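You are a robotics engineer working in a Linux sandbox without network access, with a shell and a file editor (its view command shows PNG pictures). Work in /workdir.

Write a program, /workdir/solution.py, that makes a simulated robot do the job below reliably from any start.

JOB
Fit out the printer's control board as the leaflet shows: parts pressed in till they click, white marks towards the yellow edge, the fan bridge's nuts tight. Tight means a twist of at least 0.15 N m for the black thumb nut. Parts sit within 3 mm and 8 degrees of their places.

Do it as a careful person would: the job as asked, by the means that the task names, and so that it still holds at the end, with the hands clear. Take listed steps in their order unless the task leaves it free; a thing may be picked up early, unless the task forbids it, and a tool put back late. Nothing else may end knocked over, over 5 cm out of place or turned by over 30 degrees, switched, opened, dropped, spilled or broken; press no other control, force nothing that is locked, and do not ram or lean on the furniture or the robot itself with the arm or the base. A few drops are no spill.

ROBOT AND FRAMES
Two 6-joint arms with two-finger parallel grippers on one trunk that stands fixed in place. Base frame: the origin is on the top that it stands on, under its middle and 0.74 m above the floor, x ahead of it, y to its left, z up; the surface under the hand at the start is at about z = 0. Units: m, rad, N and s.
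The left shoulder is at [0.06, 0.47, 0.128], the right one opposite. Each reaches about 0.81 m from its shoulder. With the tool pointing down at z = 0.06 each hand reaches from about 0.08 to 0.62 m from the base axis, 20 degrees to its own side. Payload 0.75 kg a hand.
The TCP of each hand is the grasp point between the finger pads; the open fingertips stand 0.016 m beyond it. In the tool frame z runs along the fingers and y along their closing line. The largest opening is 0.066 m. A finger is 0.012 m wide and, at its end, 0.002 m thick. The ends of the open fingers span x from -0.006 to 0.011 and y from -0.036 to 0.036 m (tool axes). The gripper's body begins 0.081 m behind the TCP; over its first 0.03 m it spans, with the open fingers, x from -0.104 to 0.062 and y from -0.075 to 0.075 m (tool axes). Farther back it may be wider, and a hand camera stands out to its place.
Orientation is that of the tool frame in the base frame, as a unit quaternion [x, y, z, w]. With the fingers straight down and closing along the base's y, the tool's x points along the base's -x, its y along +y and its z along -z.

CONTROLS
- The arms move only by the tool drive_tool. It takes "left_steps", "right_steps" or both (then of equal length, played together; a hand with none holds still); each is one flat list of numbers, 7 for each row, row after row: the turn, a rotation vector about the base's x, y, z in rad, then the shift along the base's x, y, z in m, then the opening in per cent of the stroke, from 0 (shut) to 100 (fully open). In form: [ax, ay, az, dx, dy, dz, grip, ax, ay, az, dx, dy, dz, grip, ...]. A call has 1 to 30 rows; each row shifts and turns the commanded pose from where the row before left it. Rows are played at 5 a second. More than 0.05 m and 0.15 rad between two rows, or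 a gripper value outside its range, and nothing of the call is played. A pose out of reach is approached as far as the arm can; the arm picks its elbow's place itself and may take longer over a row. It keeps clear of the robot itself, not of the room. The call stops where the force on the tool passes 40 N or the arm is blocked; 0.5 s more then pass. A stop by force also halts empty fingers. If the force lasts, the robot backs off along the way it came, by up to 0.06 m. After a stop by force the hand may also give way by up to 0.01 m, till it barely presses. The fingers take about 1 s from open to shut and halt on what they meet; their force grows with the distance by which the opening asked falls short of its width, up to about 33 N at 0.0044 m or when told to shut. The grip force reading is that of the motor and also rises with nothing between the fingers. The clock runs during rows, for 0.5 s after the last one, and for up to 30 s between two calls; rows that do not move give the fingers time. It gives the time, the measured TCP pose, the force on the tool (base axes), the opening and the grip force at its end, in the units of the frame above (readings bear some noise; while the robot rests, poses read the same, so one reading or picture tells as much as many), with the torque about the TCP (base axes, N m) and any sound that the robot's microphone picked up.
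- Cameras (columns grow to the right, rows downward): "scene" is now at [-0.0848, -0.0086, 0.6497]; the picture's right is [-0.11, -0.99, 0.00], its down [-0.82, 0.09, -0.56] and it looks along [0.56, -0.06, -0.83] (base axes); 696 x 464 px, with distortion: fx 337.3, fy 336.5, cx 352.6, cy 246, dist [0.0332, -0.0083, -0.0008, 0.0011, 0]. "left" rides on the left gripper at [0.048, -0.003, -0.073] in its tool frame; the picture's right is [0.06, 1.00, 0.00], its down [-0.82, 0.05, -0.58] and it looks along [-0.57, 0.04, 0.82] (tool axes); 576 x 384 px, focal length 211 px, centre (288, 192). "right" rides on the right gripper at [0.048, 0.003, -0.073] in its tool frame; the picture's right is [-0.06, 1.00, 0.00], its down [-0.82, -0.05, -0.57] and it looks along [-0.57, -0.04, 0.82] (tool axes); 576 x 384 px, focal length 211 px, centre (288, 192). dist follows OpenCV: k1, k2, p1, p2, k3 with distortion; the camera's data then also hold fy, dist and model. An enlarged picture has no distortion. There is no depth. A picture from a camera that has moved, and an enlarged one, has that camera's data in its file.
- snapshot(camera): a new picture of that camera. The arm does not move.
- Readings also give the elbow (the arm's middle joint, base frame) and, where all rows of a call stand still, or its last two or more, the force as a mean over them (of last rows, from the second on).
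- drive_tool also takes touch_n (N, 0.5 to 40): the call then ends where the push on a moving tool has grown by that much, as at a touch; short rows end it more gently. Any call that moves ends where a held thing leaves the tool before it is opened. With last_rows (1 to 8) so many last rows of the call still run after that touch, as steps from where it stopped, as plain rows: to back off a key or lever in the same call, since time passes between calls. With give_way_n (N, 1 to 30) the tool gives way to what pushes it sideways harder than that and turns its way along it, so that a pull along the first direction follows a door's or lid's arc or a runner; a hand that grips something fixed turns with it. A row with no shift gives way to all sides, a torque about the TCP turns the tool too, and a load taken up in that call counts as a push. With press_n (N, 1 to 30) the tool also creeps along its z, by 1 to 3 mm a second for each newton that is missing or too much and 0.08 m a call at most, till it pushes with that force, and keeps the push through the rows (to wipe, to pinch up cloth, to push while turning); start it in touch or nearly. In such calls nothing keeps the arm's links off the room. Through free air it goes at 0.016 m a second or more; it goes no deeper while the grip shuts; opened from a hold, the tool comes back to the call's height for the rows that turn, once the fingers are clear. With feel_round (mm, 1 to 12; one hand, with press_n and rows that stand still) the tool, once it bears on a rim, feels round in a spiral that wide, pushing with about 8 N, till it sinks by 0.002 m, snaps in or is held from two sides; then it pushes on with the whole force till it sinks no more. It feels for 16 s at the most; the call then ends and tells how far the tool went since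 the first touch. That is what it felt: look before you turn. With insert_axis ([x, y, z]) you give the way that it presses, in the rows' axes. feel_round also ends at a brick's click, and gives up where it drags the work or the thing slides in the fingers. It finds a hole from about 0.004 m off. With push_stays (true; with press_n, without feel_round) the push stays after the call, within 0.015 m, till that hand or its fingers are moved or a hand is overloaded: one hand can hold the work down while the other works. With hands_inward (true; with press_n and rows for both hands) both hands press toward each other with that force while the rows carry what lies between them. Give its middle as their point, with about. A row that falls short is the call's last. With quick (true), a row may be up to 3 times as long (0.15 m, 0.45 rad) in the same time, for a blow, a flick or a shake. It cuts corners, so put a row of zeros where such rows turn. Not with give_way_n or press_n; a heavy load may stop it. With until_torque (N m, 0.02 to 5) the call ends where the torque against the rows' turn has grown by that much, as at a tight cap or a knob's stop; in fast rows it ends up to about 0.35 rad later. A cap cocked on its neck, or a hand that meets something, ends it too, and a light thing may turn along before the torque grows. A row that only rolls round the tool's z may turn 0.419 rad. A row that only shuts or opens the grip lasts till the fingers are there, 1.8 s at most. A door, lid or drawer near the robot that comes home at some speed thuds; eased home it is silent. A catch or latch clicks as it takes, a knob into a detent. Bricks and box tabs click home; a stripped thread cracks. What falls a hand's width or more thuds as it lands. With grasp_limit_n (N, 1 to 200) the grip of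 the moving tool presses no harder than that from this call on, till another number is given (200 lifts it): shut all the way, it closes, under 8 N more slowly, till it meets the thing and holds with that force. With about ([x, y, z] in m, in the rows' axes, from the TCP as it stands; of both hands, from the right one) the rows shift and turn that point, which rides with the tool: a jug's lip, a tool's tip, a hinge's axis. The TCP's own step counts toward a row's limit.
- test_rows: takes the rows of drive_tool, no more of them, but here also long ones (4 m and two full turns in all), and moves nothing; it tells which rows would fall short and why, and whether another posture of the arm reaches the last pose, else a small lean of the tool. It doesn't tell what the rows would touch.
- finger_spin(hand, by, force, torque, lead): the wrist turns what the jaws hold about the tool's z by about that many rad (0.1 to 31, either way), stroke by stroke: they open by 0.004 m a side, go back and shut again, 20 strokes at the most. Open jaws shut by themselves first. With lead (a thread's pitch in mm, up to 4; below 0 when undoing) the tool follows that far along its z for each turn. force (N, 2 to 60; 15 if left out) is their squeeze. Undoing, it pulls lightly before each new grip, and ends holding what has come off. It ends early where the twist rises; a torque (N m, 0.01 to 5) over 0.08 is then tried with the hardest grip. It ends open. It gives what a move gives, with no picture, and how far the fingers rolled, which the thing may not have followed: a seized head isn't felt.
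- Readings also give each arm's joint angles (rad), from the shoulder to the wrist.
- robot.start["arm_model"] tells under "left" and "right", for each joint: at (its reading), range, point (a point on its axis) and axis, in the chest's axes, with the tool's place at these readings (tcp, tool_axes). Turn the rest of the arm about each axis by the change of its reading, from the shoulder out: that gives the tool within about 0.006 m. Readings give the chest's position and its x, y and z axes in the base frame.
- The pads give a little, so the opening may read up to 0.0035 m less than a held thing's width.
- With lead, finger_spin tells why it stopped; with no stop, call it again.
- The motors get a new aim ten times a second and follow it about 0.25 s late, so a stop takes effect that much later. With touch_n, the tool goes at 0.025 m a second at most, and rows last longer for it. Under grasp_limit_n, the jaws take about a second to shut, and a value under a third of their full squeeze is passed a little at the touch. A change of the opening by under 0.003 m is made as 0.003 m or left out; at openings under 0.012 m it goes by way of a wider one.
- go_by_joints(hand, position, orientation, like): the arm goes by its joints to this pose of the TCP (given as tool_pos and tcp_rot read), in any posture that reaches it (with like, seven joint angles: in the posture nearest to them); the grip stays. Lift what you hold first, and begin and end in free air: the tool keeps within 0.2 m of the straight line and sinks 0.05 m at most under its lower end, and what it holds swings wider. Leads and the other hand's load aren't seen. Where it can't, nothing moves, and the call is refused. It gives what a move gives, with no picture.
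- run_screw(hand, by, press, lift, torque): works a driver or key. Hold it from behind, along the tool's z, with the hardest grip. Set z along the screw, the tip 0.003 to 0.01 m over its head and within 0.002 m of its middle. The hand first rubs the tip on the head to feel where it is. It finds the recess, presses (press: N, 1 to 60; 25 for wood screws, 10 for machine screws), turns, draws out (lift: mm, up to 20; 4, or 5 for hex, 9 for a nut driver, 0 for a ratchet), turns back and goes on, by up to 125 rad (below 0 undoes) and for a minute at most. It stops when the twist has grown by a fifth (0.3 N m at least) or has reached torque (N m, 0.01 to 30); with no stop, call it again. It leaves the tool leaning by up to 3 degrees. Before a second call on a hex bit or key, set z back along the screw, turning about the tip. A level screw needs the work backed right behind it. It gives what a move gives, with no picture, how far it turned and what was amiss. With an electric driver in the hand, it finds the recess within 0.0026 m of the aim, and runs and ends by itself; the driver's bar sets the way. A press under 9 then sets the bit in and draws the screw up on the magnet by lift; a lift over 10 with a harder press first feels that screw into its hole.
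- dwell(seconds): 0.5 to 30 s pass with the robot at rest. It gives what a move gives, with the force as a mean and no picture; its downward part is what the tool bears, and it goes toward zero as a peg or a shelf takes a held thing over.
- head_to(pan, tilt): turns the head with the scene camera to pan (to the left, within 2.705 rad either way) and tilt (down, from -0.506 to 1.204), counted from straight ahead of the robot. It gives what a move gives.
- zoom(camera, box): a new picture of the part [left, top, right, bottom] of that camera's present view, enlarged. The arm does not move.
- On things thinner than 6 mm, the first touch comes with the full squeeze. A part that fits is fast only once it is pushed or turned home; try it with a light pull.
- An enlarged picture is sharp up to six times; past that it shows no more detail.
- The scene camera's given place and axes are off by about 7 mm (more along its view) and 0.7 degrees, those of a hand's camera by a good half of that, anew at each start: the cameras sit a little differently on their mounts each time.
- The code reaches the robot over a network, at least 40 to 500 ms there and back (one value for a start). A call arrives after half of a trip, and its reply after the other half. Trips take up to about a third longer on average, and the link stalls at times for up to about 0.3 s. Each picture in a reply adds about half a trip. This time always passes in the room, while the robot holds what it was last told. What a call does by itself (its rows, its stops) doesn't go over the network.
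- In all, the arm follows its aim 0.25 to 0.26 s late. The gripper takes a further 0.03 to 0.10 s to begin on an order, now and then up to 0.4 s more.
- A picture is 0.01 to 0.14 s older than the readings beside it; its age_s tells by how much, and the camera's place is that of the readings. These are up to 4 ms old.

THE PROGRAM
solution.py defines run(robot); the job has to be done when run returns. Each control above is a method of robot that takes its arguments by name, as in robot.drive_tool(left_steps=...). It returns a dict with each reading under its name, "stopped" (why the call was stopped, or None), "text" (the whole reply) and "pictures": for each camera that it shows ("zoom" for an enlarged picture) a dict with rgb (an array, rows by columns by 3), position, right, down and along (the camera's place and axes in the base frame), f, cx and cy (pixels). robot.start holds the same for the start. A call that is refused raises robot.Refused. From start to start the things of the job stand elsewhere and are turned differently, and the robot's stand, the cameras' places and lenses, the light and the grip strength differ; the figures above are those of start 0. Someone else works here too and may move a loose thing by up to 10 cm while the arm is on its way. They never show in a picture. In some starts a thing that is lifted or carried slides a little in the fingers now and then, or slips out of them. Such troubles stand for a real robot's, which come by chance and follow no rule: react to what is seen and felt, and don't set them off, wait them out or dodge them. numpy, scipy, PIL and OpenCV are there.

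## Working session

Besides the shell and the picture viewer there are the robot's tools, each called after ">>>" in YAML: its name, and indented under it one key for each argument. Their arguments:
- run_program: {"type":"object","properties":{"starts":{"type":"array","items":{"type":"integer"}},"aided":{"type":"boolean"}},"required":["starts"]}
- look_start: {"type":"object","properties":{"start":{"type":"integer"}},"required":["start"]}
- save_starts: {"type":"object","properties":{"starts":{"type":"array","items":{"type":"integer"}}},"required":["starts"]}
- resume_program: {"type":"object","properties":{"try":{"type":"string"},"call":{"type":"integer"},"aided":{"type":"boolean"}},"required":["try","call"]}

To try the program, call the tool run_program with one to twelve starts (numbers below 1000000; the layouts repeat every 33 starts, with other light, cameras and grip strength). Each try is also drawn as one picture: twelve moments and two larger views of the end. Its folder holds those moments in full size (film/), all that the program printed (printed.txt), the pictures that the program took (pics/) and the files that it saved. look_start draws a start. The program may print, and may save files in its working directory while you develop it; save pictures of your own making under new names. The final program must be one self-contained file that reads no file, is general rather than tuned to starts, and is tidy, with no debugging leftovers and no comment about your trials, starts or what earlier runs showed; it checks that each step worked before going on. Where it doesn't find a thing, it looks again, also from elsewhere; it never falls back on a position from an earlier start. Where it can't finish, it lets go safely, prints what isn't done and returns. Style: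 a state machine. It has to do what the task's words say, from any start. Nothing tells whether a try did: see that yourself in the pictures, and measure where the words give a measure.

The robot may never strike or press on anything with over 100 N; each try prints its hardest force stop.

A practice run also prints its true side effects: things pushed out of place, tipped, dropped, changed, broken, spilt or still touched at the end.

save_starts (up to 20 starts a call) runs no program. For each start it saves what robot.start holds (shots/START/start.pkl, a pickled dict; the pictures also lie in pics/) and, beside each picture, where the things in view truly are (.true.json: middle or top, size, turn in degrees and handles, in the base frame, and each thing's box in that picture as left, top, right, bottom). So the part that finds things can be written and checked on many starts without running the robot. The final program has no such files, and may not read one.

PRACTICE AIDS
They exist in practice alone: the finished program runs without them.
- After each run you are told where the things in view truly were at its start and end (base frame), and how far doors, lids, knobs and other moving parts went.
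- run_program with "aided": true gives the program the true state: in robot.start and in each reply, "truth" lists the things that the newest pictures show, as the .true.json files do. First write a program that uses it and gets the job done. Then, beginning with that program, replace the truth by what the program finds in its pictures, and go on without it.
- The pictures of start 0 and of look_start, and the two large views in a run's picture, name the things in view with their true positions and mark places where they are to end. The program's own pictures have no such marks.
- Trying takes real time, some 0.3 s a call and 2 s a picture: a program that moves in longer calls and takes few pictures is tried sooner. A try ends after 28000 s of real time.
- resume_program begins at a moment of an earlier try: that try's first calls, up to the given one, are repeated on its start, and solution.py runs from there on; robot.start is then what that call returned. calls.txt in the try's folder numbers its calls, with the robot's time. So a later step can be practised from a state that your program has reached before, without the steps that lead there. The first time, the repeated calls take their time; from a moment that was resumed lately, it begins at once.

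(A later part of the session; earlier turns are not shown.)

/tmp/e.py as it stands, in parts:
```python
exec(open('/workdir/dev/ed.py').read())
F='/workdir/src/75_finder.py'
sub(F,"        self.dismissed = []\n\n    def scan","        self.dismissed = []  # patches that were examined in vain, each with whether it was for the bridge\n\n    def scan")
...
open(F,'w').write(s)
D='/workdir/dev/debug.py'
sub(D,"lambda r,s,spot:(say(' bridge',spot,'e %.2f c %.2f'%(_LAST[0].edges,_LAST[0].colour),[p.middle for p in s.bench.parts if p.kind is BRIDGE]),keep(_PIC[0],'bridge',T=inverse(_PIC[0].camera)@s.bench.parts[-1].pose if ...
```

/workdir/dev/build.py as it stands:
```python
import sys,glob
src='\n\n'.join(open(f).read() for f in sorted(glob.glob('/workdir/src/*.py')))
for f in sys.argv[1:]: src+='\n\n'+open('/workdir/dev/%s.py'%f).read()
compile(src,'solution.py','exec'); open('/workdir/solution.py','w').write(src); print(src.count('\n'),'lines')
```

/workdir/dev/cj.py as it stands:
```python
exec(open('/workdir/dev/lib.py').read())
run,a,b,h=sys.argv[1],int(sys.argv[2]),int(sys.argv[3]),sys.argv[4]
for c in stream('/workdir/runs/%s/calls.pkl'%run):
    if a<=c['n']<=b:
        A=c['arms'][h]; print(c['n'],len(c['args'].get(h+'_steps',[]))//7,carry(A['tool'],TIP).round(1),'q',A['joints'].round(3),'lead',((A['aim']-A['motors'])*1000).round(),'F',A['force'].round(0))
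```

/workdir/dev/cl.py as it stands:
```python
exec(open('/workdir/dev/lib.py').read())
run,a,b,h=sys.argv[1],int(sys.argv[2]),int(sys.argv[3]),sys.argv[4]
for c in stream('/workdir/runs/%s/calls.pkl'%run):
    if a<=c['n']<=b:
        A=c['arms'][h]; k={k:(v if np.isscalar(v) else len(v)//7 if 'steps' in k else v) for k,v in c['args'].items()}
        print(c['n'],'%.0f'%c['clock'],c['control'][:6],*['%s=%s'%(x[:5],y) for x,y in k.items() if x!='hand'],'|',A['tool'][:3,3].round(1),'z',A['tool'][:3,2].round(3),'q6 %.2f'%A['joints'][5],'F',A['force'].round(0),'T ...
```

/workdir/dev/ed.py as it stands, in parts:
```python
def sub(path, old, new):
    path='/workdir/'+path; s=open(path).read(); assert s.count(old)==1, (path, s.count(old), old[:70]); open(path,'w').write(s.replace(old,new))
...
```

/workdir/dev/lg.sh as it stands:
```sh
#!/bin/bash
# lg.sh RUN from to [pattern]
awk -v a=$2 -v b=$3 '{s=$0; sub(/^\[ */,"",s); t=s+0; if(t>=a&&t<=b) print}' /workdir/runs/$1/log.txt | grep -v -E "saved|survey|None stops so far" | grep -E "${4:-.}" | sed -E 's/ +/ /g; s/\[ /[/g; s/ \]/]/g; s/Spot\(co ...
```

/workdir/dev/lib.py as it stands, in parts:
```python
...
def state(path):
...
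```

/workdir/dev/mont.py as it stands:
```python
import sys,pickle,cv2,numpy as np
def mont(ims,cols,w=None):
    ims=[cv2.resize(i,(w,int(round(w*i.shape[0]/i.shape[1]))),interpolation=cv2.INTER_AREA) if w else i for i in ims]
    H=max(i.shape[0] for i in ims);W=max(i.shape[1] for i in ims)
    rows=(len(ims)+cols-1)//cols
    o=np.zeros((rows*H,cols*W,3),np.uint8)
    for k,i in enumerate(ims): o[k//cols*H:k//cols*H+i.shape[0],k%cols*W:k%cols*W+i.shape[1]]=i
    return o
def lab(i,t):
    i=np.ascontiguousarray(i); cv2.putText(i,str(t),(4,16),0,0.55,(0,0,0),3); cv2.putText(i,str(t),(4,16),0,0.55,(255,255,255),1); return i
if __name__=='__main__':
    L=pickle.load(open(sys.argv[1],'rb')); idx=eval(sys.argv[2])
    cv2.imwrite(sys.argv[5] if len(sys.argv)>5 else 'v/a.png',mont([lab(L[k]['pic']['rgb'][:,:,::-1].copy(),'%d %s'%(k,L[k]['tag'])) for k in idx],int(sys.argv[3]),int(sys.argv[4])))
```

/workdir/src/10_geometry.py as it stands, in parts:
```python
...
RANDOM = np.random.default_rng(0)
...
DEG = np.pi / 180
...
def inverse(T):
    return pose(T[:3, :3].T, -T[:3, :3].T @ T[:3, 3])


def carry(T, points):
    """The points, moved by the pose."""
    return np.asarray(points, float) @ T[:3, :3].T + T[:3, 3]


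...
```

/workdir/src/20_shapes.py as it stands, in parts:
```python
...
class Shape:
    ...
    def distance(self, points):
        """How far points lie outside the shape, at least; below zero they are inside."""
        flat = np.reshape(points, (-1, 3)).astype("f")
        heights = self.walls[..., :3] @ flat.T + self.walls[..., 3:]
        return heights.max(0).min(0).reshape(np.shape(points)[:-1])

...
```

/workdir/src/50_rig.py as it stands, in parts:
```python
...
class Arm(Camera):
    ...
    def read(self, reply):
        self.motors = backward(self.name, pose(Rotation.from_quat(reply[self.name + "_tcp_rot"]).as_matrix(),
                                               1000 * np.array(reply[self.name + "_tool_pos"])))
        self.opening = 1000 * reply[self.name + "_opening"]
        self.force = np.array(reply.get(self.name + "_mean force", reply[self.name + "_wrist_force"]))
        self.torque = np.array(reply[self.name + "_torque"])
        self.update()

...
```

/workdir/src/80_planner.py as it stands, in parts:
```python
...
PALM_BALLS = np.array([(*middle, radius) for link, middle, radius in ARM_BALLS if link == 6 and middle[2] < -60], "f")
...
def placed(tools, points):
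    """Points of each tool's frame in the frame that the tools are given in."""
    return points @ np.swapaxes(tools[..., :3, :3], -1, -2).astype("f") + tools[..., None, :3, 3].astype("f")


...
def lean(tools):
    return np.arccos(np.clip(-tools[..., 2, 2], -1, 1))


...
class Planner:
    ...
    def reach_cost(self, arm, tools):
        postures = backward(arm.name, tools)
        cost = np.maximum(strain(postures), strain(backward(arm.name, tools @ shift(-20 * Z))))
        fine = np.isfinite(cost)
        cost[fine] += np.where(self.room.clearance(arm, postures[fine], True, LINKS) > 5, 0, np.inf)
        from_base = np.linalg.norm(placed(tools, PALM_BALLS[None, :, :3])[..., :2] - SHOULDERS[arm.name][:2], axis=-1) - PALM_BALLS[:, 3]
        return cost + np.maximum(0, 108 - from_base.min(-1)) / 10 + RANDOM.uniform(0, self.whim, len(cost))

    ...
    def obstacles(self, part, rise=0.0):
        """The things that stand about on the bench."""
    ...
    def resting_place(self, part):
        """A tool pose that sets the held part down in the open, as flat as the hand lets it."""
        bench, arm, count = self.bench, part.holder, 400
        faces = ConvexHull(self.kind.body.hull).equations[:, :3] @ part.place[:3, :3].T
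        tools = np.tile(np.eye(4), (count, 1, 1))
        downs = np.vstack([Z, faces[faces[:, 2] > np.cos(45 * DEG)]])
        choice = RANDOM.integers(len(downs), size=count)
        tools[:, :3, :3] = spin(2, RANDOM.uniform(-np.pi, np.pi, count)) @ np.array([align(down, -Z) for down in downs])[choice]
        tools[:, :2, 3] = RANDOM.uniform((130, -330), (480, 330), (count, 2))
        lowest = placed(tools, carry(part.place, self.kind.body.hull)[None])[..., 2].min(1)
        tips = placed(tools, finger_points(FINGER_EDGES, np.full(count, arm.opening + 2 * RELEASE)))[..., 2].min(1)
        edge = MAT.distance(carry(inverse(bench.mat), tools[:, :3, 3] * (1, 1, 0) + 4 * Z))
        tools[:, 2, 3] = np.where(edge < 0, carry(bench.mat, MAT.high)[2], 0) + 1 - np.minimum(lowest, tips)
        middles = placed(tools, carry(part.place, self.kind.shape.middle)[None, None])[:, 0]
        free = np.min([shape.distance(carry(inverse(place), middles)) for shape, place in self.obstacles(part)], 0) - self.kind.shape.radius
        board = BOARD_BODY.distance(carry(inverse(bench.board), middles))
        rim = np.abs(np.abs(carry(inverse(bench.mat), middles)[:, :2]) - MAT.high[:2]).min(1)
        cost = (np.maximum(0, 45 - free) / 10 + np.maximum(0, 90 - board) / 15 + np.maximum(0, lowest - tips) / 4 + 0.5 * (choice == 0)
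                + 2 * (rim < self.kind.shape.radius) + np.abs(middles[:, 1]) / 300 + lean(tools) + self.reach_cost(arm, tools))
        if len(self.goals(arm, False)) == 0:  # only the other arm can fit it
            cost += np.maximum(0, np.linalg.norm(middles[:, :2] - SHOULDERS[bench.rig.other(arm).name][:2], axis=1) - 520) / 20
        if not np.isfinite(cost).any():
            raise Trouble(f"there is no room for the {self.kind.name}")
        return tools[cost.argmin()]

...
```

```bash
cd /workdir && cat dev/ed.py; sed -i "s#'/workdir/src/#'src/#; s#D='/workdir/dev/debug.py'#D='dev/debug.py'#" /tmp/e.py && python3 /tmp/e.py && sed -n 75,100p src/75_finder.py && W=200 dev/lg.sh 038_start77 307 395 && W=200 dev/lg.sh 038_start50 150 190
```

```text
def sub(path, old, new):
    path='/workdir/'+path; s=open(path).read(); assert s.count(old)==1, (path, s.count(old), old[:70]); open(path,'w').write(s.replace(old,new))
def between(path, start, end, new):
    path='/workdir/'+path; s=open(path).read(); assert s.count(start)==1, (path, s.count(start), start[:70]); a=s.index(start); b=s.index(end,a+1) if end else len(s); open(path,'w').write(s[:a]+new+s[b:])
        if arm is not None:
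            self.scan(arm, arm.snapshot())

    def examine(self, spot):
        """Looks closely at a patch, from several sides. Returns the part that it is, if any."""
        bench = self.bench
        bench.spots.remove(spot)
        wanted = [kind for kind in KINDS if kind.colour == spot.colour and kind is not BRIDGE
                  and sum(kind is k for k, _ in PLAN) > sum(kind is k for k, _ in bench.fitted)]
        at, cameras, guesses = spot.at, [], []
        for attempt in range(5):
            arm = self.look_at(at, (125, 220), earlier=cameras)
            if arm is None:
                break
            cameras.append(arm.pose)
            part, fit = self.identify(arm, wanted, at, guesses[-2:])
            if part is not None:
                if any(agree(part, guess) for guess in guesses) or fit.edges > 0.7 and fit.colour > 0.6:
                    return part
                guesses, at = guesses + [part], np.r_[part.middle[:2], at[2]]
            elif attempt >= 2 * len(guesses) + (spot.area > 100 or spot.colour not in PATCH_SIZES):
                break
        return None

    def identify(self, arm, kinds, at, guesses):
        """The part of one of these kinds that the hand's camera shows near a point, if any, and its fit."""
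[307 #211] STATE begin_part thumb nut cpu 13
[307 #211] STATE find thumb nut cpu 13
[307 #211] examine 'black', ([62.77, 320.83, 10.]), area=543.0)
[315 #215] locate relay e 0.73 c 0.81 seen 205 score 733 [56.53 315.38 7.47] tilt 90
[315 #215] locate thumb nut e 0.28 c 0.99 seen 132 score 369 [60.09 317.78 12.43] tilt 89
[315 #215] examine 'black', ([422.75, -184.1 , 10.]), area=444.0)
[322 #219] locate relay e 0.23 c 0.82 seen 86 score 257 [419.88 -191.39 21.15] tilt 150
[322 #219] locate thumb nut e 0.59 c 0.98 seen 201 score 589 [422.26 -186.57 15.15] tilt 1
[327 #222] locate relay e 0.24 c 0.74 seen 92 score 137 [422.86 -190.41 7.56] tilt 97
[327 #222] locate thumb nut e 0.61 c 0.96 seen 196 score 462 [422.92 -185.1 14.94] tilt 2
[327 #222] STATE pick thumb nut cpu 15
[327 #222] first grasp right z [-0. 0. -1.] y [0.59 0.81 0.] tip [-0. 0. 4.1] w 23.8 c 0.07 lean 2 slant 0
[339 #226] watch right thumb nut OK e 0.66 c 0.99 seen 179 sure 234 turned 1.5 side 0.4 depth -0.3 (raw -0.1 0.4deg) sd 1.0
[339 #226] afloat 0.7 -> 0.4
[340 #227] settled True [0.42 -0.12 0.05 0.27 -0.41 0.17]
[342 #228] settled True [-0.12 0.06 -0.16 -0.26 0.05 -0.49]
[343 #229] grip right 0.0 -> 22.3
[345 #230] STATE inspect thumb nut cpu 16
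[345 #231] watch right thumb nut OK e 0.63 c 0.99 seen 188 sure 234 turned 1.5 side 0.2 depth -0.0 (raw -0.5 0.2deg) sd 0.9
[345 #231] next grasp (8.0) None | held z [-0.01 -0.01 -1.] y [0.6 0.8 -0.01] tip [-0.02 -0.26 4.55] w 23.5 c 0.00
[345 #231] STATE put_down thumb nut cpu 16
[354 #234] settled False [-0.55 1.21 1.12 6.02 -4.96 -13.99]
[356 #236] grip right 32.5 -> 32.4
[359 #238] TROUBLE the thumb nut had to be set down
[359 #238] STATE recover thumb nut cpu 16
[361 #240] STATE find thumb nut cpu 16
[371 #243] look around [125.93 62.18 10.]
[371 #243] examine 'black', ([124.75, 67.18, 10.]), area=193.0)
[375 #246] locate relay e 0.27 c 0.76 seen 109 score 186 [121.95 52.28 16.01] tilt 151
[375 #246] locate thumb nut e 0.70 c 0.97 seen 198 score 612 [124.36 56.95 8.] tilt 1
[378 #249] locate relay e 0.23 c 0.82 seen 112 score 209 [120.4 64.23 22.38] tilt 153
[378 #249] locate thumb nut e 0.71 c 0.95 seen 199 score 596 [123.86 58.13 9.01] tilt 1
[378 #249] STATE pick thumb nut cpu 18
[378 #249] first grasp left z [-0. 0. -1.] y [0.59 0.81 0.] tip [-2.59 1.88 4.1] w 23.8 c 0.12 lean 1 slant 0
[384 #252] watch left thumb nut OK e 0.63 c 0.90 seen 194 sure 179 turned 0.8 side 1.0 depth 0.3 (raw +0.0 0.4deg) sd 1.1
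[384 #252] afloat 1.4 -> 0.7
[386 #253] settled True [0.08 0.05 0.38 -0.24 -0.22 1.44]
[388 #255] settled True [0.12 -0.13 -0.16 -0.29 0.19 0.73]
[389 #256] grip left 0.0 -> 22.7
[391 #257] STATE inspect thumb nut cpu 18
[391 #258] watch left thumb nut OK e 0.62 c 0.95 seen 188 sure 179 turned 1.2 side 0.2 depth -0.0 (raw -0.1 0.1deg) sd 0.9
[391 #258] next grasp (0.1) None | held z [-0.01 -0. -1.] y [0.57 0.82 -0.01] tip [-2.52 1.72 3.29] w 23.9 c 0.00
[391 #258] STATE start_nut thumb nut cpu 18
[152 #97] locate relay e 0.17 c 0.79 seen 129 score 248 [390.06 -223.16 22.77] tilt 111
[152 #97] locate thumb nut e 0.63 c 0.98 seen 198 score 632 [388.44 -223.28 18.64] tilt 1
[152 #97] STATE pick thumb nut cpu 8
[152 #97] first grasp right z [-0. 0. -1.] y [0.59 0.81 0.] tip [-0. 0. 4.1] w 23.8 c 0.07 lean 1 slant 0
[158 #100] watch right thumb nut OK e 0.66 c 0.98 seen 187 sure 225 turned 1.1 side 0.7 depth -0.1 (raw -0.1 0.3deg) sd 0.9
[158 #100] afloat 2.1 -> 1.3
[158 #100] settled True [-0.54 0.93 0.09 0.08 0.13 -2.17]
[161 #102] settled True [-0.17 0.08 -0.03 0.74 0.35 0.73]
[162 #103] grip right 0.0 -> 22.9
[164 #104] STATE inspect thumb nut cpu 8
[164 #105] watch right thumb nut OK e 0.63 c 1.00 seen 185 sure 225 turned 2.6 side 0.1 depth -0.0 (raw -0.6 3.1deg) sd 0.9
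[164 #105] next grasp (8.0) None | held z [-0.02 -0.01 -1.] y [0.56 0.83 -0.02] tip [-0.65 0.3 3.36] w 24.1 c 0.00
[164 #105] STATE put_down thumb nut cpu 9
[172 #108] settled True [0.05 0.03 -0.11 -0.16 0.46 0.01]
[174 #110] grip right 33.1 -> 32.9
[178 #112] TROUBLE the thumb nut had to be set down
[178 #112] STATE recover thumb nut cpu 9
[180 #114] STATE find thumb nut cpu 9
[182 #116] look around [162.88 -15. 10.]
[182 #116] examine 'black', ([164.47, -16.4 , 10.]), area=213.0)
[185 #119] locate relay e 0.20 c 0.76 seen 124 score 203 [157.05 -11.92 7.64] tilt 110
[185 #119] locate thumb nut e 0.64 c 0.95 seen 189 score 604 [159.13 -14.56 9.24] tilt 1
[190 #122] locate relay e 0.21 c 0.77 seen 91 score 152 [158.72 -9.55 15.64] tilt 149
[190 #122] locate thumb nut e 0.61 c 0.95 seen 195 score 545 [158.78 -13.92 9.02] tilt 2
[190 #122] STATE pick thumb nut cpu 10
[190 #122] first grasp left z [-0.21 -0.15 -0.97] y [0.59 -0.81 0.] tip [-0.53 -0.39 5.05] w 23.8 c 0.19 lean 15 slant 0
```

```bash
cd /workdir && python3 dev/cl.py 038_start77 231 240 right; python3 dev/cj.py 038_start77 232 236 right; grep -n "#23[2-8]\]" runs/038_start77/log.txt | cut -c1-300; sed -n 230,240p runs/038_start77/calls.txt | cut -c1-200
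```

```text
232 351 drive_ right=26 | [134.3  51.9  66.8] z [-0.45  0.07 -0.89] q6 2.49 F [-1. -6. -1.] T -0.03 o 22.3 
233 353 drive_ right=5 | [132.8  56.2  37.1] z [-0.46  0.11 -0.88] q6 2.44 F [-0. -1. 14.] T -0.52 o 22.3 
234 354 drive_ right=3 | [132.5  57.1  37.6] z [-0.46  0.11 -0.88] q6 2.45 F [ -4. -12.  26.] T -1.04 o 22.3 
235 355 drive_ right=2 | [132.6  57.4  37.6] z [-0.46  0.11 -0.88] q6 2.44 F [-2. -7. 20.] T -1.04 o 22.3 
236 356 drive_ right=1 | [132.7  58.1  37.5] z [-0.46  0.12 -0.88] q6 2.45 F [-2. -7. 20.] T -0.96 o 32.4 
237 358 drive_ right=6 | [142.2  51.7  41.2] z [-0.46  0.1  -0.88] q6 2.40 F [-2. -4. -1.] T -0.09 o 32.4 
238 359 drive_ right=4 | [142.   50.9  60.5] z [-0.47  0.08 -0.88] q6 2.43 F [ 0. -0. -2.] T -0.10 o 32.4 
239 360 drive_ left_=2 | [142.1  51.1  61. ] z [-0.47  0.08 -0.88] q6 2.43 F [ 0.  1. -2.] T -0.10 o 32.4 
240 361 drive_ right=2 | [142.5  51.1  62. ] z [-0.47  0.08 -0.88] q6 2.43 F [-1. -3. -2.] T -0.06 o 32.4 
232 26 [126.5  56.1  53.1] q [1.26 0.72 1.09 0.47 1.43 2.49] lead [-601. -277.  393. -471. -200. -756.] F [-1. -6. -1.]
233 5 [124.9  61.   23.7] q [1.26 0.74 1.15 0.5  1.32 2.44] lead [  6. -12. -70. -40. 110.  49.] F [-0. -1. 14.]
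234 3 [124.5  61.9  24.2] q [1.26 0.74 1.15 0.51 1.32 2.44] lead [-1. 14.  5. -3. -1. -5.] F [ -4. -12.  26.]
235 2 [124.7  62.3  24.2] q [1.25 0.74 1.16 0.51 1.32 2.44] lead [ 0.  1. -1. -1.  3.  2.] F [-2. -7. 20.]
236 1 [124.9  63.1  24.1] q [1.26 0.74 1.16 0.51 1.31 2.44] lead [-1.  2. -4.  0. 10.  0.] F [-2. -7. 20.]
163:[ 354 #234]   settled False [ -0.55   1.21   1.12   6.02  -4.96 -13.99]
164:[ 356 #236]   grip right 32.5 -> 32.4
165:[ 359 #238] TROUBLE the thumb nut had to be set down
166:[ 359 #238] STATE recover thumb nut cpu 16
230 344.9 s drive_tool
231 345.0 s zoom
232 351.0 s drive_tool
233 352.6 s drive_tool
234 353.8 s drive_tool
235 354.8 s drive_tool
236 355.8 s drive_tool
237 357.6 s drive_tool
238 359.0 s drive_tool
239 359.9 s drive_tool
240 360.9 s drive_tool
```

```bash
cd /workdir && cat > /tmp/e.py <<'EOF'
exec(open('/workdir/dev/ed.py').read())
F='src/80_planner.py'
sub(F,'''        faces = ConvexHull(self.kind.body.hull).equations[:, :3] @ part.place[:3, :3].T
        tools = np.tile(np.eye(4), (count, 1, 1))
        downs = np.vstack([Z, faces[faces[:, 2] > np.cos(45 * DEG)]])
        choice = RANDOM.integers(len(downs), size=count)
''','''        planes = ConvexHull(self.kind.body.hull).equations
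        faces, heights = planes[:, :3] @ part.place[:3, :3].T, -planes @ (*self.kind.shape.middle, 1)
        below = np.flatnonzero(faces[:, 2] > np.cos(45 * DEG))
        downs = np.vstack([Z, faces[below[np.argsort(heights[below] - 10 * faces[below, 2])[:4]]]])
        tools, choice = np.tile(np.eye(4), (count, 1, 1)), RANDOM.integers(len(downs), size=count)
''')
sub(F,'''        rim = np.abs(''','''        palms = placed(tools, PALM_BALLS[None, :, :3])
        roomy = np.min([shape.distance(carry(inverse(place), palms)) - PALM_BALLS[:, 3] for shape, place in self.room.obstacles[1:]], (0, 2))
        rim = np.abs(''')
sub(F,'''                + 2 * (rim < self.kind.shape.radius) + np.abs(middles[:, 1]) / 300 + lean(tools) + self.reach_cost(arm, tools))''',
'''                + np.maximum(0, 25 - roomy) / 5 + 2 * (rim < self.kind.shape.radius) + np.abs(middles[:, 1]) / 300
                + lean(tools) + self.reach_cost(arm, tools))''')
sub(F,"bench, arm, count = self.bench, part.holder, 400","bench, arm, count = self.bench, part.holder, 1200")
EOF
python3 /tmp/e.py && cat src/35_things.py && sed -n 1,40p dev/lib.py
```

```text
# ---------------------------------------------------------------------------------------------
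# The things of the job, as the leaflet shows them
# ---------------------------------------------------------------------------------------------
# The board's frame has its origin in the middle of its top, x away from the yellow edge and y to the left.
# A part's frame is parallel to that when the part is fitted, with its origin on the socket's mouth.

HALF_TURN = pose(turn(np.pi * Z))


@dataclass
class Grip:
    """Two parallel faces to pinch: the closing axis, and the box between them."""
    axis: int
    low: tuple
    high: tuple
    cost: float = 0.0


@dataclass(eq=False)
class Kind:
    name: str
    colour: str
    shape: Shape        # how it looks
    body: Shape         # the room that it takes
    grips: list
    symmetry: list
    top: tuple = None   # where a fingertip presses it home
    flip: np.ndarray = None  # a turn after which it looks nearly, but not quite, the same

    @property
    def stem(self):
        """How far it reaches into its socket."""
        return -self.shape.low[2]

    @property
    def makeshifts(self):
        """A pinch from end to end, to fetch out a part that cannot be taken by its sides."""
        low, high = self.grips[0].low, self.grips[0].high
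        return [Grip(2, (*low[:2], -self.stem), (*high[:2], self.top[2]), 2.0)] if self.top else []


def header(axis, count, apart):
    """Two rows of pins along the x or y axis, each in a black strip."""
    def oriented(along, across, z, colour):
        return block(*((along, across) if axis == 0 else (across, along)), z, colour)

    solids = []
    for row in (-apart / 2, apart / 2):
        solids.append(oriented(2.54 * count - 0.05, about(row, 2.4), (0, 2.4), "black"))
        solids += [oriented(about(2.54 * (k - (count - 1) / 2), 0.64), about(row, 0.64), (-6.05, 0), "gold")
                   for k in range(count)]
    return solids


def driver(colour):
    card, sink = block(21.45, 15.45, (2.4, 4.1), colour, 0.3), (-4.15, 9.75)
    looks = [card, block(sink, 12.9, (4.1, 6.5), colour), block((-10, -6.6), 8.8, (4.1, 5.25), "white")]
    looks += [block(sink, about(3.567 * (k - 1.5), 2.2), (6.5, 16.9), colour) for k in range(4)]
    body = [block(21.45, 15.45, (0, 4.1), colour), block(sink, 12.9, (4.1, 16.9), colour),
            block(18.5, 13.4, (-6.05, 0), colour)]
    grips = [Grip(1, (-4.15, -6.45, 7), (9.75, 6.45, 16.9)), Grip(0, (-4.15, -6.45, 7), (9.75, 6.45, 16.9), 0.3),
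             Grip(0, (-10.7, -7.7, 0.5), (10.7, 7.7, 4.1), 0.2), Grip(1, (-10.7, -7.7, 0.5), (10.7, 7.7, 4.1), 0.2)]
    return Kind(f"{colour} driver", colour, Shape(looks + header(0, 8, 12.7), 0.8), Shape(body, 2), grips,
                [np.eye(4)], (1, 0, 16.9), HALF_TURN)


def module(name, colour, length, pins, fittings):
    looks = [block(20.6, length, (2.4, 4), colour, 0.3), block((-7.2, -3.8), 16, (4, 5.5), "white")]
    body = [block(20.6, length, (0, 4), colour), block(12, 11, (4, 7), colour),
            block(15.9, 2.54 * pins - 1.9, (-6.05, 0), colour)]
    box = (-10.3, -length / 2, 0.5), (10.3, length / 2, 4)
    return Kind(name, colour, Shape(looks + fittings + header(1, pins, 15.24), 0.8), Shape(body, 2),
                [Grip(0, *box, 0.2), Grip(1, *box)], [np.eye(4)], (0, 0, 7), HALF_TURN)


def relay():
    case = block(16, 22, (0, 24), "black", 0.9)
    blades = [block(7, about(y, 1), (-8.3, 0), "gold") for y in (-6.1, 6.1)]
    label, box = block(8, 14, (23.9, 24.1), "metal"), ((-8, -11, 0), (8, 11, 24))
    return Kind("relay", "black", Shape([case, label] + blades, 0.8), Shape([case, block(7, 13.2, (-8.3, 0), "gold")], 2),
                [Grip(0, *box), Grip(1, *box)], [np.eye(4), HALF_TURN], (0, 0, 24))


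def fuse(name, colour):
    looks = [block(18.9, 4.6, (0, 11.05), colour, 0.5), block(19.4, 5.3, (11.05, 12.55), colour, 0.4)]
    looks += [block(about(x, 5.2), 0.7, (-6.65, 0), "metal") for x in (-4.7, 4.7)]
    body = [block(19, 5, (0, 12.55), colour), block(14.6, 0.7, (-6.65, 0), colour)]
    box = (-9.5, -2.5, 0), (9.5, 2.5, 12.55)
    return Kind(f"{name} fuse", colour, Shape(looks, 0.8), Shape(body, 2), [Grip(0, *box), Grip(1, *box)],
                [np.eye(4), HALF_TURN], (0, 0, 12.55))


def terminal_block(colour, ways):
    width = 7.6 * ways - 0.2
    body = [block(12.8, width, (0, 14.9), colour, 0.6), block(6.9, width - 4, (-8, 0), colour, 0.5)]
    looks = [block((-6.3, -2.7), width - 2.6, (14.9, 15.9), "white")]
    for y in 7.6 * (np.arange(ways) - (ways - 1) / 2):
        looks += [column(2, y, 2.3, (14.8, 15.1), "metal", 10), block((-6.6, -6), about(y, 4.2), (3, 7.4), "black")]
    box = (-6.4, -width / 2, 0), (6.4, width / 2, 14.9)
    return Kind(f"{colour} terminal block", colour, Shape(body + looks, 0.8), Shape(body, 2),
                [Grip(0, *box), Grip(1, *box)], [np.eye(4)], (0, 0, 14.9), HALF_TURN)


def stick():
    solids = [block(17, 7.6, (0, 31.5), "teal", 1.6), block(8.4, 2.5, (-6.5, 0), "metal", 0.5)]
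    box = (-8.5, -3.8, 1), (8.5, 3.8, 30.5)
    return Kind("stick", "teal", Shape(solids, 0.8), Shape(solids, 2), [Grip(0, *box), Grip(1, *box)],
                [np.eye(4), HALF_TURN], (0, 0, 31.5))


def bridge():
    solids = [block(46, 216, (0, 4), "white")] + [block(40, about(y, 40), (4, 14), "black", 0.3) for y in (-30, 30)]
    marks = [column(0, y, 8, (14, 14.1), "white") for y in (-30, 30)] + [column(0, y, 3.3, (4, 4.1), "metal") for y in (-95, 95)]
    grips = [Grip(0, (-20, low, 4), (20, low + 14, 14)) for low in (-24, 10)]
    return Kind("fan bridge", "black", Shape(solids + marks, 1.5), Shape(solids, 4), grips, [np.eye(4), HALF_TURN])


def thumb_nut():
    section = [(x, y, z) for y in (-2.3, 2.3) for z, reach in ((2.4, 11.8), (12.6, 11.8), (14, 10.2)) for x in (-reach, reach)]
    ribs = [(np.array(section) @ turn(k * np.pi / 5 * Z).T, "black", 0.0) for k in range(5)]
    core, body = ((np.vstack([column(0, 0, 7.2, (0,), "", 20)[0], column(0, 0, radius, (foot, 14), "", 20)[0]]), "black", 0.0)
                  for radius, foot in ((10.5, 1.7), (11.9, 2.4)))
    rings = [column(0, 0, 6, (13, 14.05), "gold", 20), column(0, 0, 3.9, (-0.1, 14.1), "black", 10)]
    return Kind("thumb nut", "black", Shape(ribs + [core] + rings, 1.0), Shape([body], 3),
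                [Grip(1, (-4, -11.9, 2.4), (4, 11.9, 12.6)), Grip(2, (-7, -7, 0), (7, 7, 14), 0.3)],
                [pose(turn(k * np.pi / 5 * Z)) for k in range(10)], flip=pose(turn(np.pi * X), 15 * Z))


DRIVERS = {colour: driver(colour) for colour in ("blue", "gold", "red")}
PROCESSOR = module("processor", "blue", 43.6, 16, [block(11.8, 10.8, (4, 7.05), "black"),
                                                   block(8.4, (14.5, 21.3), (4, 7.05), "metal", 0.3),
                                                   block(8.6, about(-14, 3.5), (4, 6.1), "metal", 0.5)])
WIRELESS = module("wireless module", "purple", 25.8, 9, [block(12, 11, (4, 7), "metal", 0.3)])
STICK, RELAY, BRIDGE, NUT = stick(), relay(), bridge(), thumb_nut()
FUSES = [fuse("red", "red"), fuse("blue", "blue"), fuse("yellow", "gold")]
GREEN_BLOCK, ORANGE_BLOCK = terminal_block("green", 2), terminal_block("orange", 3)

BOARD_HEIGHT = 63.0
STUD = 12.0     # length of the threaded studs on the posts
STUD_END = 8.0  # and what stands out of the bridge
POSTS = [np.array([44.0, y, 33.0]) for y in (95, -95)]


def board_shapes():
    """The board as it looks, the room that it takes on its power supply, and the fittings on it."""
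    def socket(x, y, depth, width, height, colour):
        return block(about(x, depth), about(y, width), (0, height), colour)

    sockets = [socket(44, 32 * k + row, 22.24, 4.85, 8.34, colour) for row in (-6.35, 6.35)
               for k, colour in zip(range(2, -3, -1), ("blue", "blue", "gold", "gold", "red"))]
    sockets += [socket(row, y, 4.75, length, 7.91, "black") for row in (-7.6, 7.6) for y, length in ((48, 42.35), (-3, 24.58))]
    sockets += [socket(0, y, 18, 24, 9.67, "white") for y in (-44, -81)] + [socket(0, 92, 12.43, 6.7, 8.64, "metal")]
    sockets += [socket(-44, y, 20.82, 7.51, 8.59, "black") for y in (90, 68, 46)]
    sockets += [socket(-44, y, 11.48, width, 9.13, "black") for y, width in ((16, 15.74), (-13, 15.74), (-47, 23.34), (-84, 23.34))]
    posts = [solid for x, y, top in POSTS for solid in (column(x, y, 6, (0, top), "metal", 6),
                                                        column(x, y, 2.96, (top, top + STUD), "metal", 16))]
    plate = [block((-61.1, 69.7), 211.8, (-2.5, 0), "board"), block((-61.1, 71.5), 217.6, (-5, -2.49), "black"),
             block((-68.4, -61.1), 217.6, (-9.7, 0), "gold")]
    supply = block((-68.4, 71.5), 217.6, (-BOARD_HEIGHT, 0), "metal")
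    return Shape(plate + sockets + posts, 2), Shape([supply] + sockets + posts, 3), Shape(plate[2:] + sockets + posts, 20)


BOARD, BOARD_BODY, FITTINGS = board_shapes()
BRIDGE_SEAT = np.array([44.0, 0.0, 33.0])
BRIDGED_BOARD = Shape(BOARD.solids + [(corners + BRIDGE_SEAT, *rest) for corners, *rest in BRIDGE.shape.solids[:-2]], 2)
SUPPLY = Shape([block((-61, 65), 207, (-BOARD_HEIGHT, -5), "metal")], 50)
MAT = Shape([block((-143, 141), 732, (-BOARD_HEIGHT, 8 - BOARD_HEIGHT), "white")], 3)
HOLDERS = Shape([block(about(-91.8, 25.5), about(y, 12.3), (-55, -49), "white") for y in (-156, -196, -236)]
                + [block(about(-31.5, 18.4), about(y, width), (-55, -47.3), "white")
                   for y, width in ((-156, 22.5), (-211, 22.5), (-266, 30.4), (-321, 30.4))]
                + [block(about(-90, 19.6), about(-301, 13.7), (-55, -48.5), "white")], 3)

# What goes where, in the leaflet's order.
PLAN = ([(DRIVERS[colour], (44, y, 8.34)) for colour, y in zip(("blue", "blue", "gold", "gold", "red"), range(64, -65, -32))]
        + [(PROCESSOR, (0, 48, 7.91)), (WIRELESS, (0, -3, 7.91))]
        + [(STICK, (0, 92, 8.64)), (RELAY, (0, -44, 9.67)), (RELAY, (0, -81, 9.67))]
        + [(kind, (-44, y, 8.59)) for kind, y in zip(FUSES, (90, 68, 46))]
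        + [(kind, (-44, y, 9.13)) for kind, y in ((GREEN_BLOCK, 16), (GREEN_BLOCK, -13), (ORANGE_BLOCK, -47), (ORANGE_BLOCK, -84))]
        + [(BRIDGE, BRIDGE_SEAT)] + [(NUT, post + 4 * Z) for post in POSTS])


# ---------------------------------------------------------------------------------------------
# The gripper
# ---------------------------------------------------------------------------------------------

TIP = np.array([3.2, 0.0, 16.0])  # middle of the fingertips, in the tool's frame
FULL_OPENING = 66.0


def finger(side):
    """One finger of the shut gripper, as two solids between sections (z, x from, x to, y from, y to)."""
    tip, waist = (16, -1.8, 8.2, 0, 1.6), (-24, -16.2, 16.7, 4.05, 18.8)
    rear = [waist, (-45, -24, 29, 6, 28), (-54, -27, 31, 7, 28), (-63, -24, 26, 7.9, 28)]
    return [(np.array([[x, side * y, z] for z, *span in sections for x in span[:2] for y in span[2:]], float), "black", 0.0)
            for sections in ([tip, waist], rear)]


FINGERS = {side: Shape(finger(side), 2) for side in (-1, 1)}
PALM = Shape([block((-22, 24), 150, (-111, -80), "black"), block((-22, 24), 122, (-80, -63), "black"),
              block((22, 70), 22, (-94, -68), "black"), block((-112, -22), 50, (-150, -92), "black"),
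              block((-30, 26), 72, (-200, -111), "black")], 8)


def finger_ends(opening):
    """The wedges in which both fingers end, as one shape."""
    return Shape([(finger(side)[0][0] + side * opening / 2 * Y, "black", 0.0) for side in (-1, 1)], 0.7)


def finger_places(opening):
    """Both fingers with their poses in the tool's frame."""
    return [(shape, shift(side * opening / 2 * Y)) for side, shape in FINGERS.items()]
import sys,pickle,time,glob,json; sys.path.insert(0,'/workdir/dev')
for _f in sorted(glob.glob('/workdir/src/*.py')): exec(compile(open(_f).read(),_f,'exec'))
from mont import mont,lab
np.set_printoptions(precision=2,suppress=True,linewidth=160)
def show(pic,scale=1,gamma=0.75): return cv2.resize((np.clip(pic.rgb[:,:,::-1]*0.85,0,1)**gamma*255).astype('u1'),None,fx=scale,fy=scale,interpolation=cv2.INTER_CUBIC)
def over(im,shape,pic,T,scale=1,colour=(255,255,0),size=10):
    s=shape.sight(inverse(T)[:3,3],np.array([[0,0,1.]]),1,None,3000); Pc=carry(T,s.edge)
    for u in (pic.project(Pc[Pc[:,2]>5])+.5)*scale-.5:
        if np.abs(u).max()<5000: cv2.circle(im,tuple(int(x) for x in np.round(u*16)),size,colour,-1,cv2.LINE_AA,4)
    return im
def draw(shape,pic,T,scale=1): return over(show(pic,scale),shape,pic,T,scale)
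def tool_of(r,h): return pose(Rotation.from_quat(r[h+'_tcp_rot']).as_matrix(),1000*np.array(r[h+'_tool_pos']))
def stream(path):
    out=[]
    with open(path,'rb') as f:
        while True:
            try: out.append(pickle.load(f))
            except EOFError: return out
class Lazy(dict):
    def __missing__(self,k):
        if k!='P': raise KeyError(k)
        return Picture((self['rgb'] if 'rgb' in self else cv2.imdecode(self['jpg'],1)).astype('f')/np.asarray(self['white'],'f'),self['focal'],self['centre'],self['camera'])
def pics(run):
    out=stream('/workdir/runs/%s/pics.pkl'%run)
    return [Lazy(d) for d in out]
KIND={k.name:k for v in list(globals().values()) for k in (v.values() if isinstance(v,dict) else v if isinstance(v,list) else [v]) if isinstance(k,Kind)}
def sheet(run,sel=None,cols=4,w=440,out='v/a.png'):
    L=pics(run); ims=[]
    for k,d in enumerate(L):
        if sel is not None and not (sel(d) if callable(sel) else d['n'] in sel): continue
        im=show(d['P'])
        if 'T' in d: over(im,BOARD if d['kind']=='board' else finger_ends(d['opening']) if d['kind']=='hand' else KIND[d['kind']].shape,d['P'],d['T'])
        ims.append(lab(im,'#%d %s'%(d['n'],d['tag'])))
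    cv2.imwrite('/workdir/'+out,mont(ims,cols,w)); print(len(L),'pictures')
def state(path):
    known={}
    for k,v in list(globals().items()):
        if k.startswith('_'): continue
        for n,o in (v.items() if isinstance(v,dict) else enumerate(v) if isinstance(v,list) else [(None,v)]):
            if isinstance(o,(Kind,Shape)): known[(k,n)]=o
```

```bash
cd /workdir && sed -n 40,60p dev/lib.py; ls runs/038_start77/*.pkl; cat > /tmp/t.py <<'EOF'
exec(open('/workdir/dev/lib.py').read())
for f in ['038_start77/state_start_nut1.pkl','038_start77/state_start_nut2.pkl','038_start77/state_lay_bridge0.pkl']:
    job=state(f); job=job[0] if isinstance(job,tuple) else job
    for _ in range(3):
        t=time.time(); T=job.planner.resting_place(job.part); print(job.part.kind.name,job.part.holder.name,T[:3,3],T[:3,2],'%.2f s'%(time.time()-t))
EOF
python3 /tmp/t.py
```

```text
            if isinstance(o,(Kind,Shape)): known[(k,n)]=o
            if isinstance(o,Kind):
                for j,g in enumerate(o.grips): known[(k,n,j)]=g
        if isinstance(v,type): known[('class',k)]=v
    known['robot']=None
    class Up(pickle.Unpickler):
        def persistent_load(self,k): return known[k]
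    b,sag,clock,truth=Up(open('/workdir/runs/'+path,'rb')).load(); SAG[:]=sag
    return b
def rect(d,origin,u,v,half=13,s=14,gamma=0.6,T=None):
    P=d['P']; g=np.arange(-half*s,half*s)/s; pts=np.array(origin)+g[None,:,None]*np.array(u)+g[:,None,None]*np.array(v)
    px=P.project(carry(d['T'] if T is None else T,pts)).astype('f'); im=cv2.remap(show(P,gamma=gamma),px,None,cv2.INTER_CUBIC)
    for k in range(-half,half+1):
        c=(0,0,255) if k%5==0 else (255,255,0); L=10 if k%5==0 else 5; x=(k+half)*s
        cv2.line(im,(x,half*s-L),(x,half*s+L),c); cv2.line(im,(half*s-L,x),(half*s+L,x),c)
    return lab(im,'#%d'%d['n'])
_SHAPES={}
def hid(d):
    out=[]
    for s,p in d['hidden']:
        key=(len(s),round(float(sum(np.abs(c[0]).sum() for c in s)),2))
runs/038_start77/calls.pkl
runs/038_start77/pics.pkl
runs/038_start77/state_0.pkl
runs/038_start77/state_1.pkl
runs/038_start77/state_2.pkl
runs/038_start77/state_3.pkl
runs/038_start77/state_lay_bridge0.pkl
runs/038_start77/state_start_nut1.pkl
runs/038_start77/state_start_nut2.pkl
runs/038_start77/state_tighten1.pkl
runs/038_start77/state_tighten2.pkl
thumb nut right [ 365.09 -252.59   27.76] [ 0.02  0.01 -1.  ] 0.15 s
thumb nut right [ 347.93 -246.13   27.76] [-0.02  0.01 -1.  ] 0.01 s
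thumb nut right [ 353.66 -227.34   27.76] [-0.02  0.01 -1.  ] 0.01 s
thumb nut left [160.78 239.31  27.33] [-0.   -0.01 -1.  ] 0.03 s
thumb nut left [130.99 163.1   20.28] [ 0.   -0.01 -1.  ] 0.01 s
thumb nut left [166.89 222.28  27.33] [ 0.01  0.01 -1.  ] 0.01 s
fan bridge left [144.89 198.08  24.95] [ 0.01  0.   -1.  ] 0.12 s
fan bridge left [135.3  212.    24.95] [-0.    0.01 -1.  ] 0.01 s
fan bridge left [130.03 209.92  24.95] [ 0.01 -0.   -1.  ] 0.01 s
```

```bash
cd /workdir && rm -rf bak/src_039 && cp -r src bak/src_039 && python3 dev/build.py debug && python3 -m py_compile solution.py && echo ok; df -h /workdir | tail -1; du -sh runs
```

```text
3106 lines
ok
/dev/vda        252G  6.8G   75G   9% /
4.7G	runs
```

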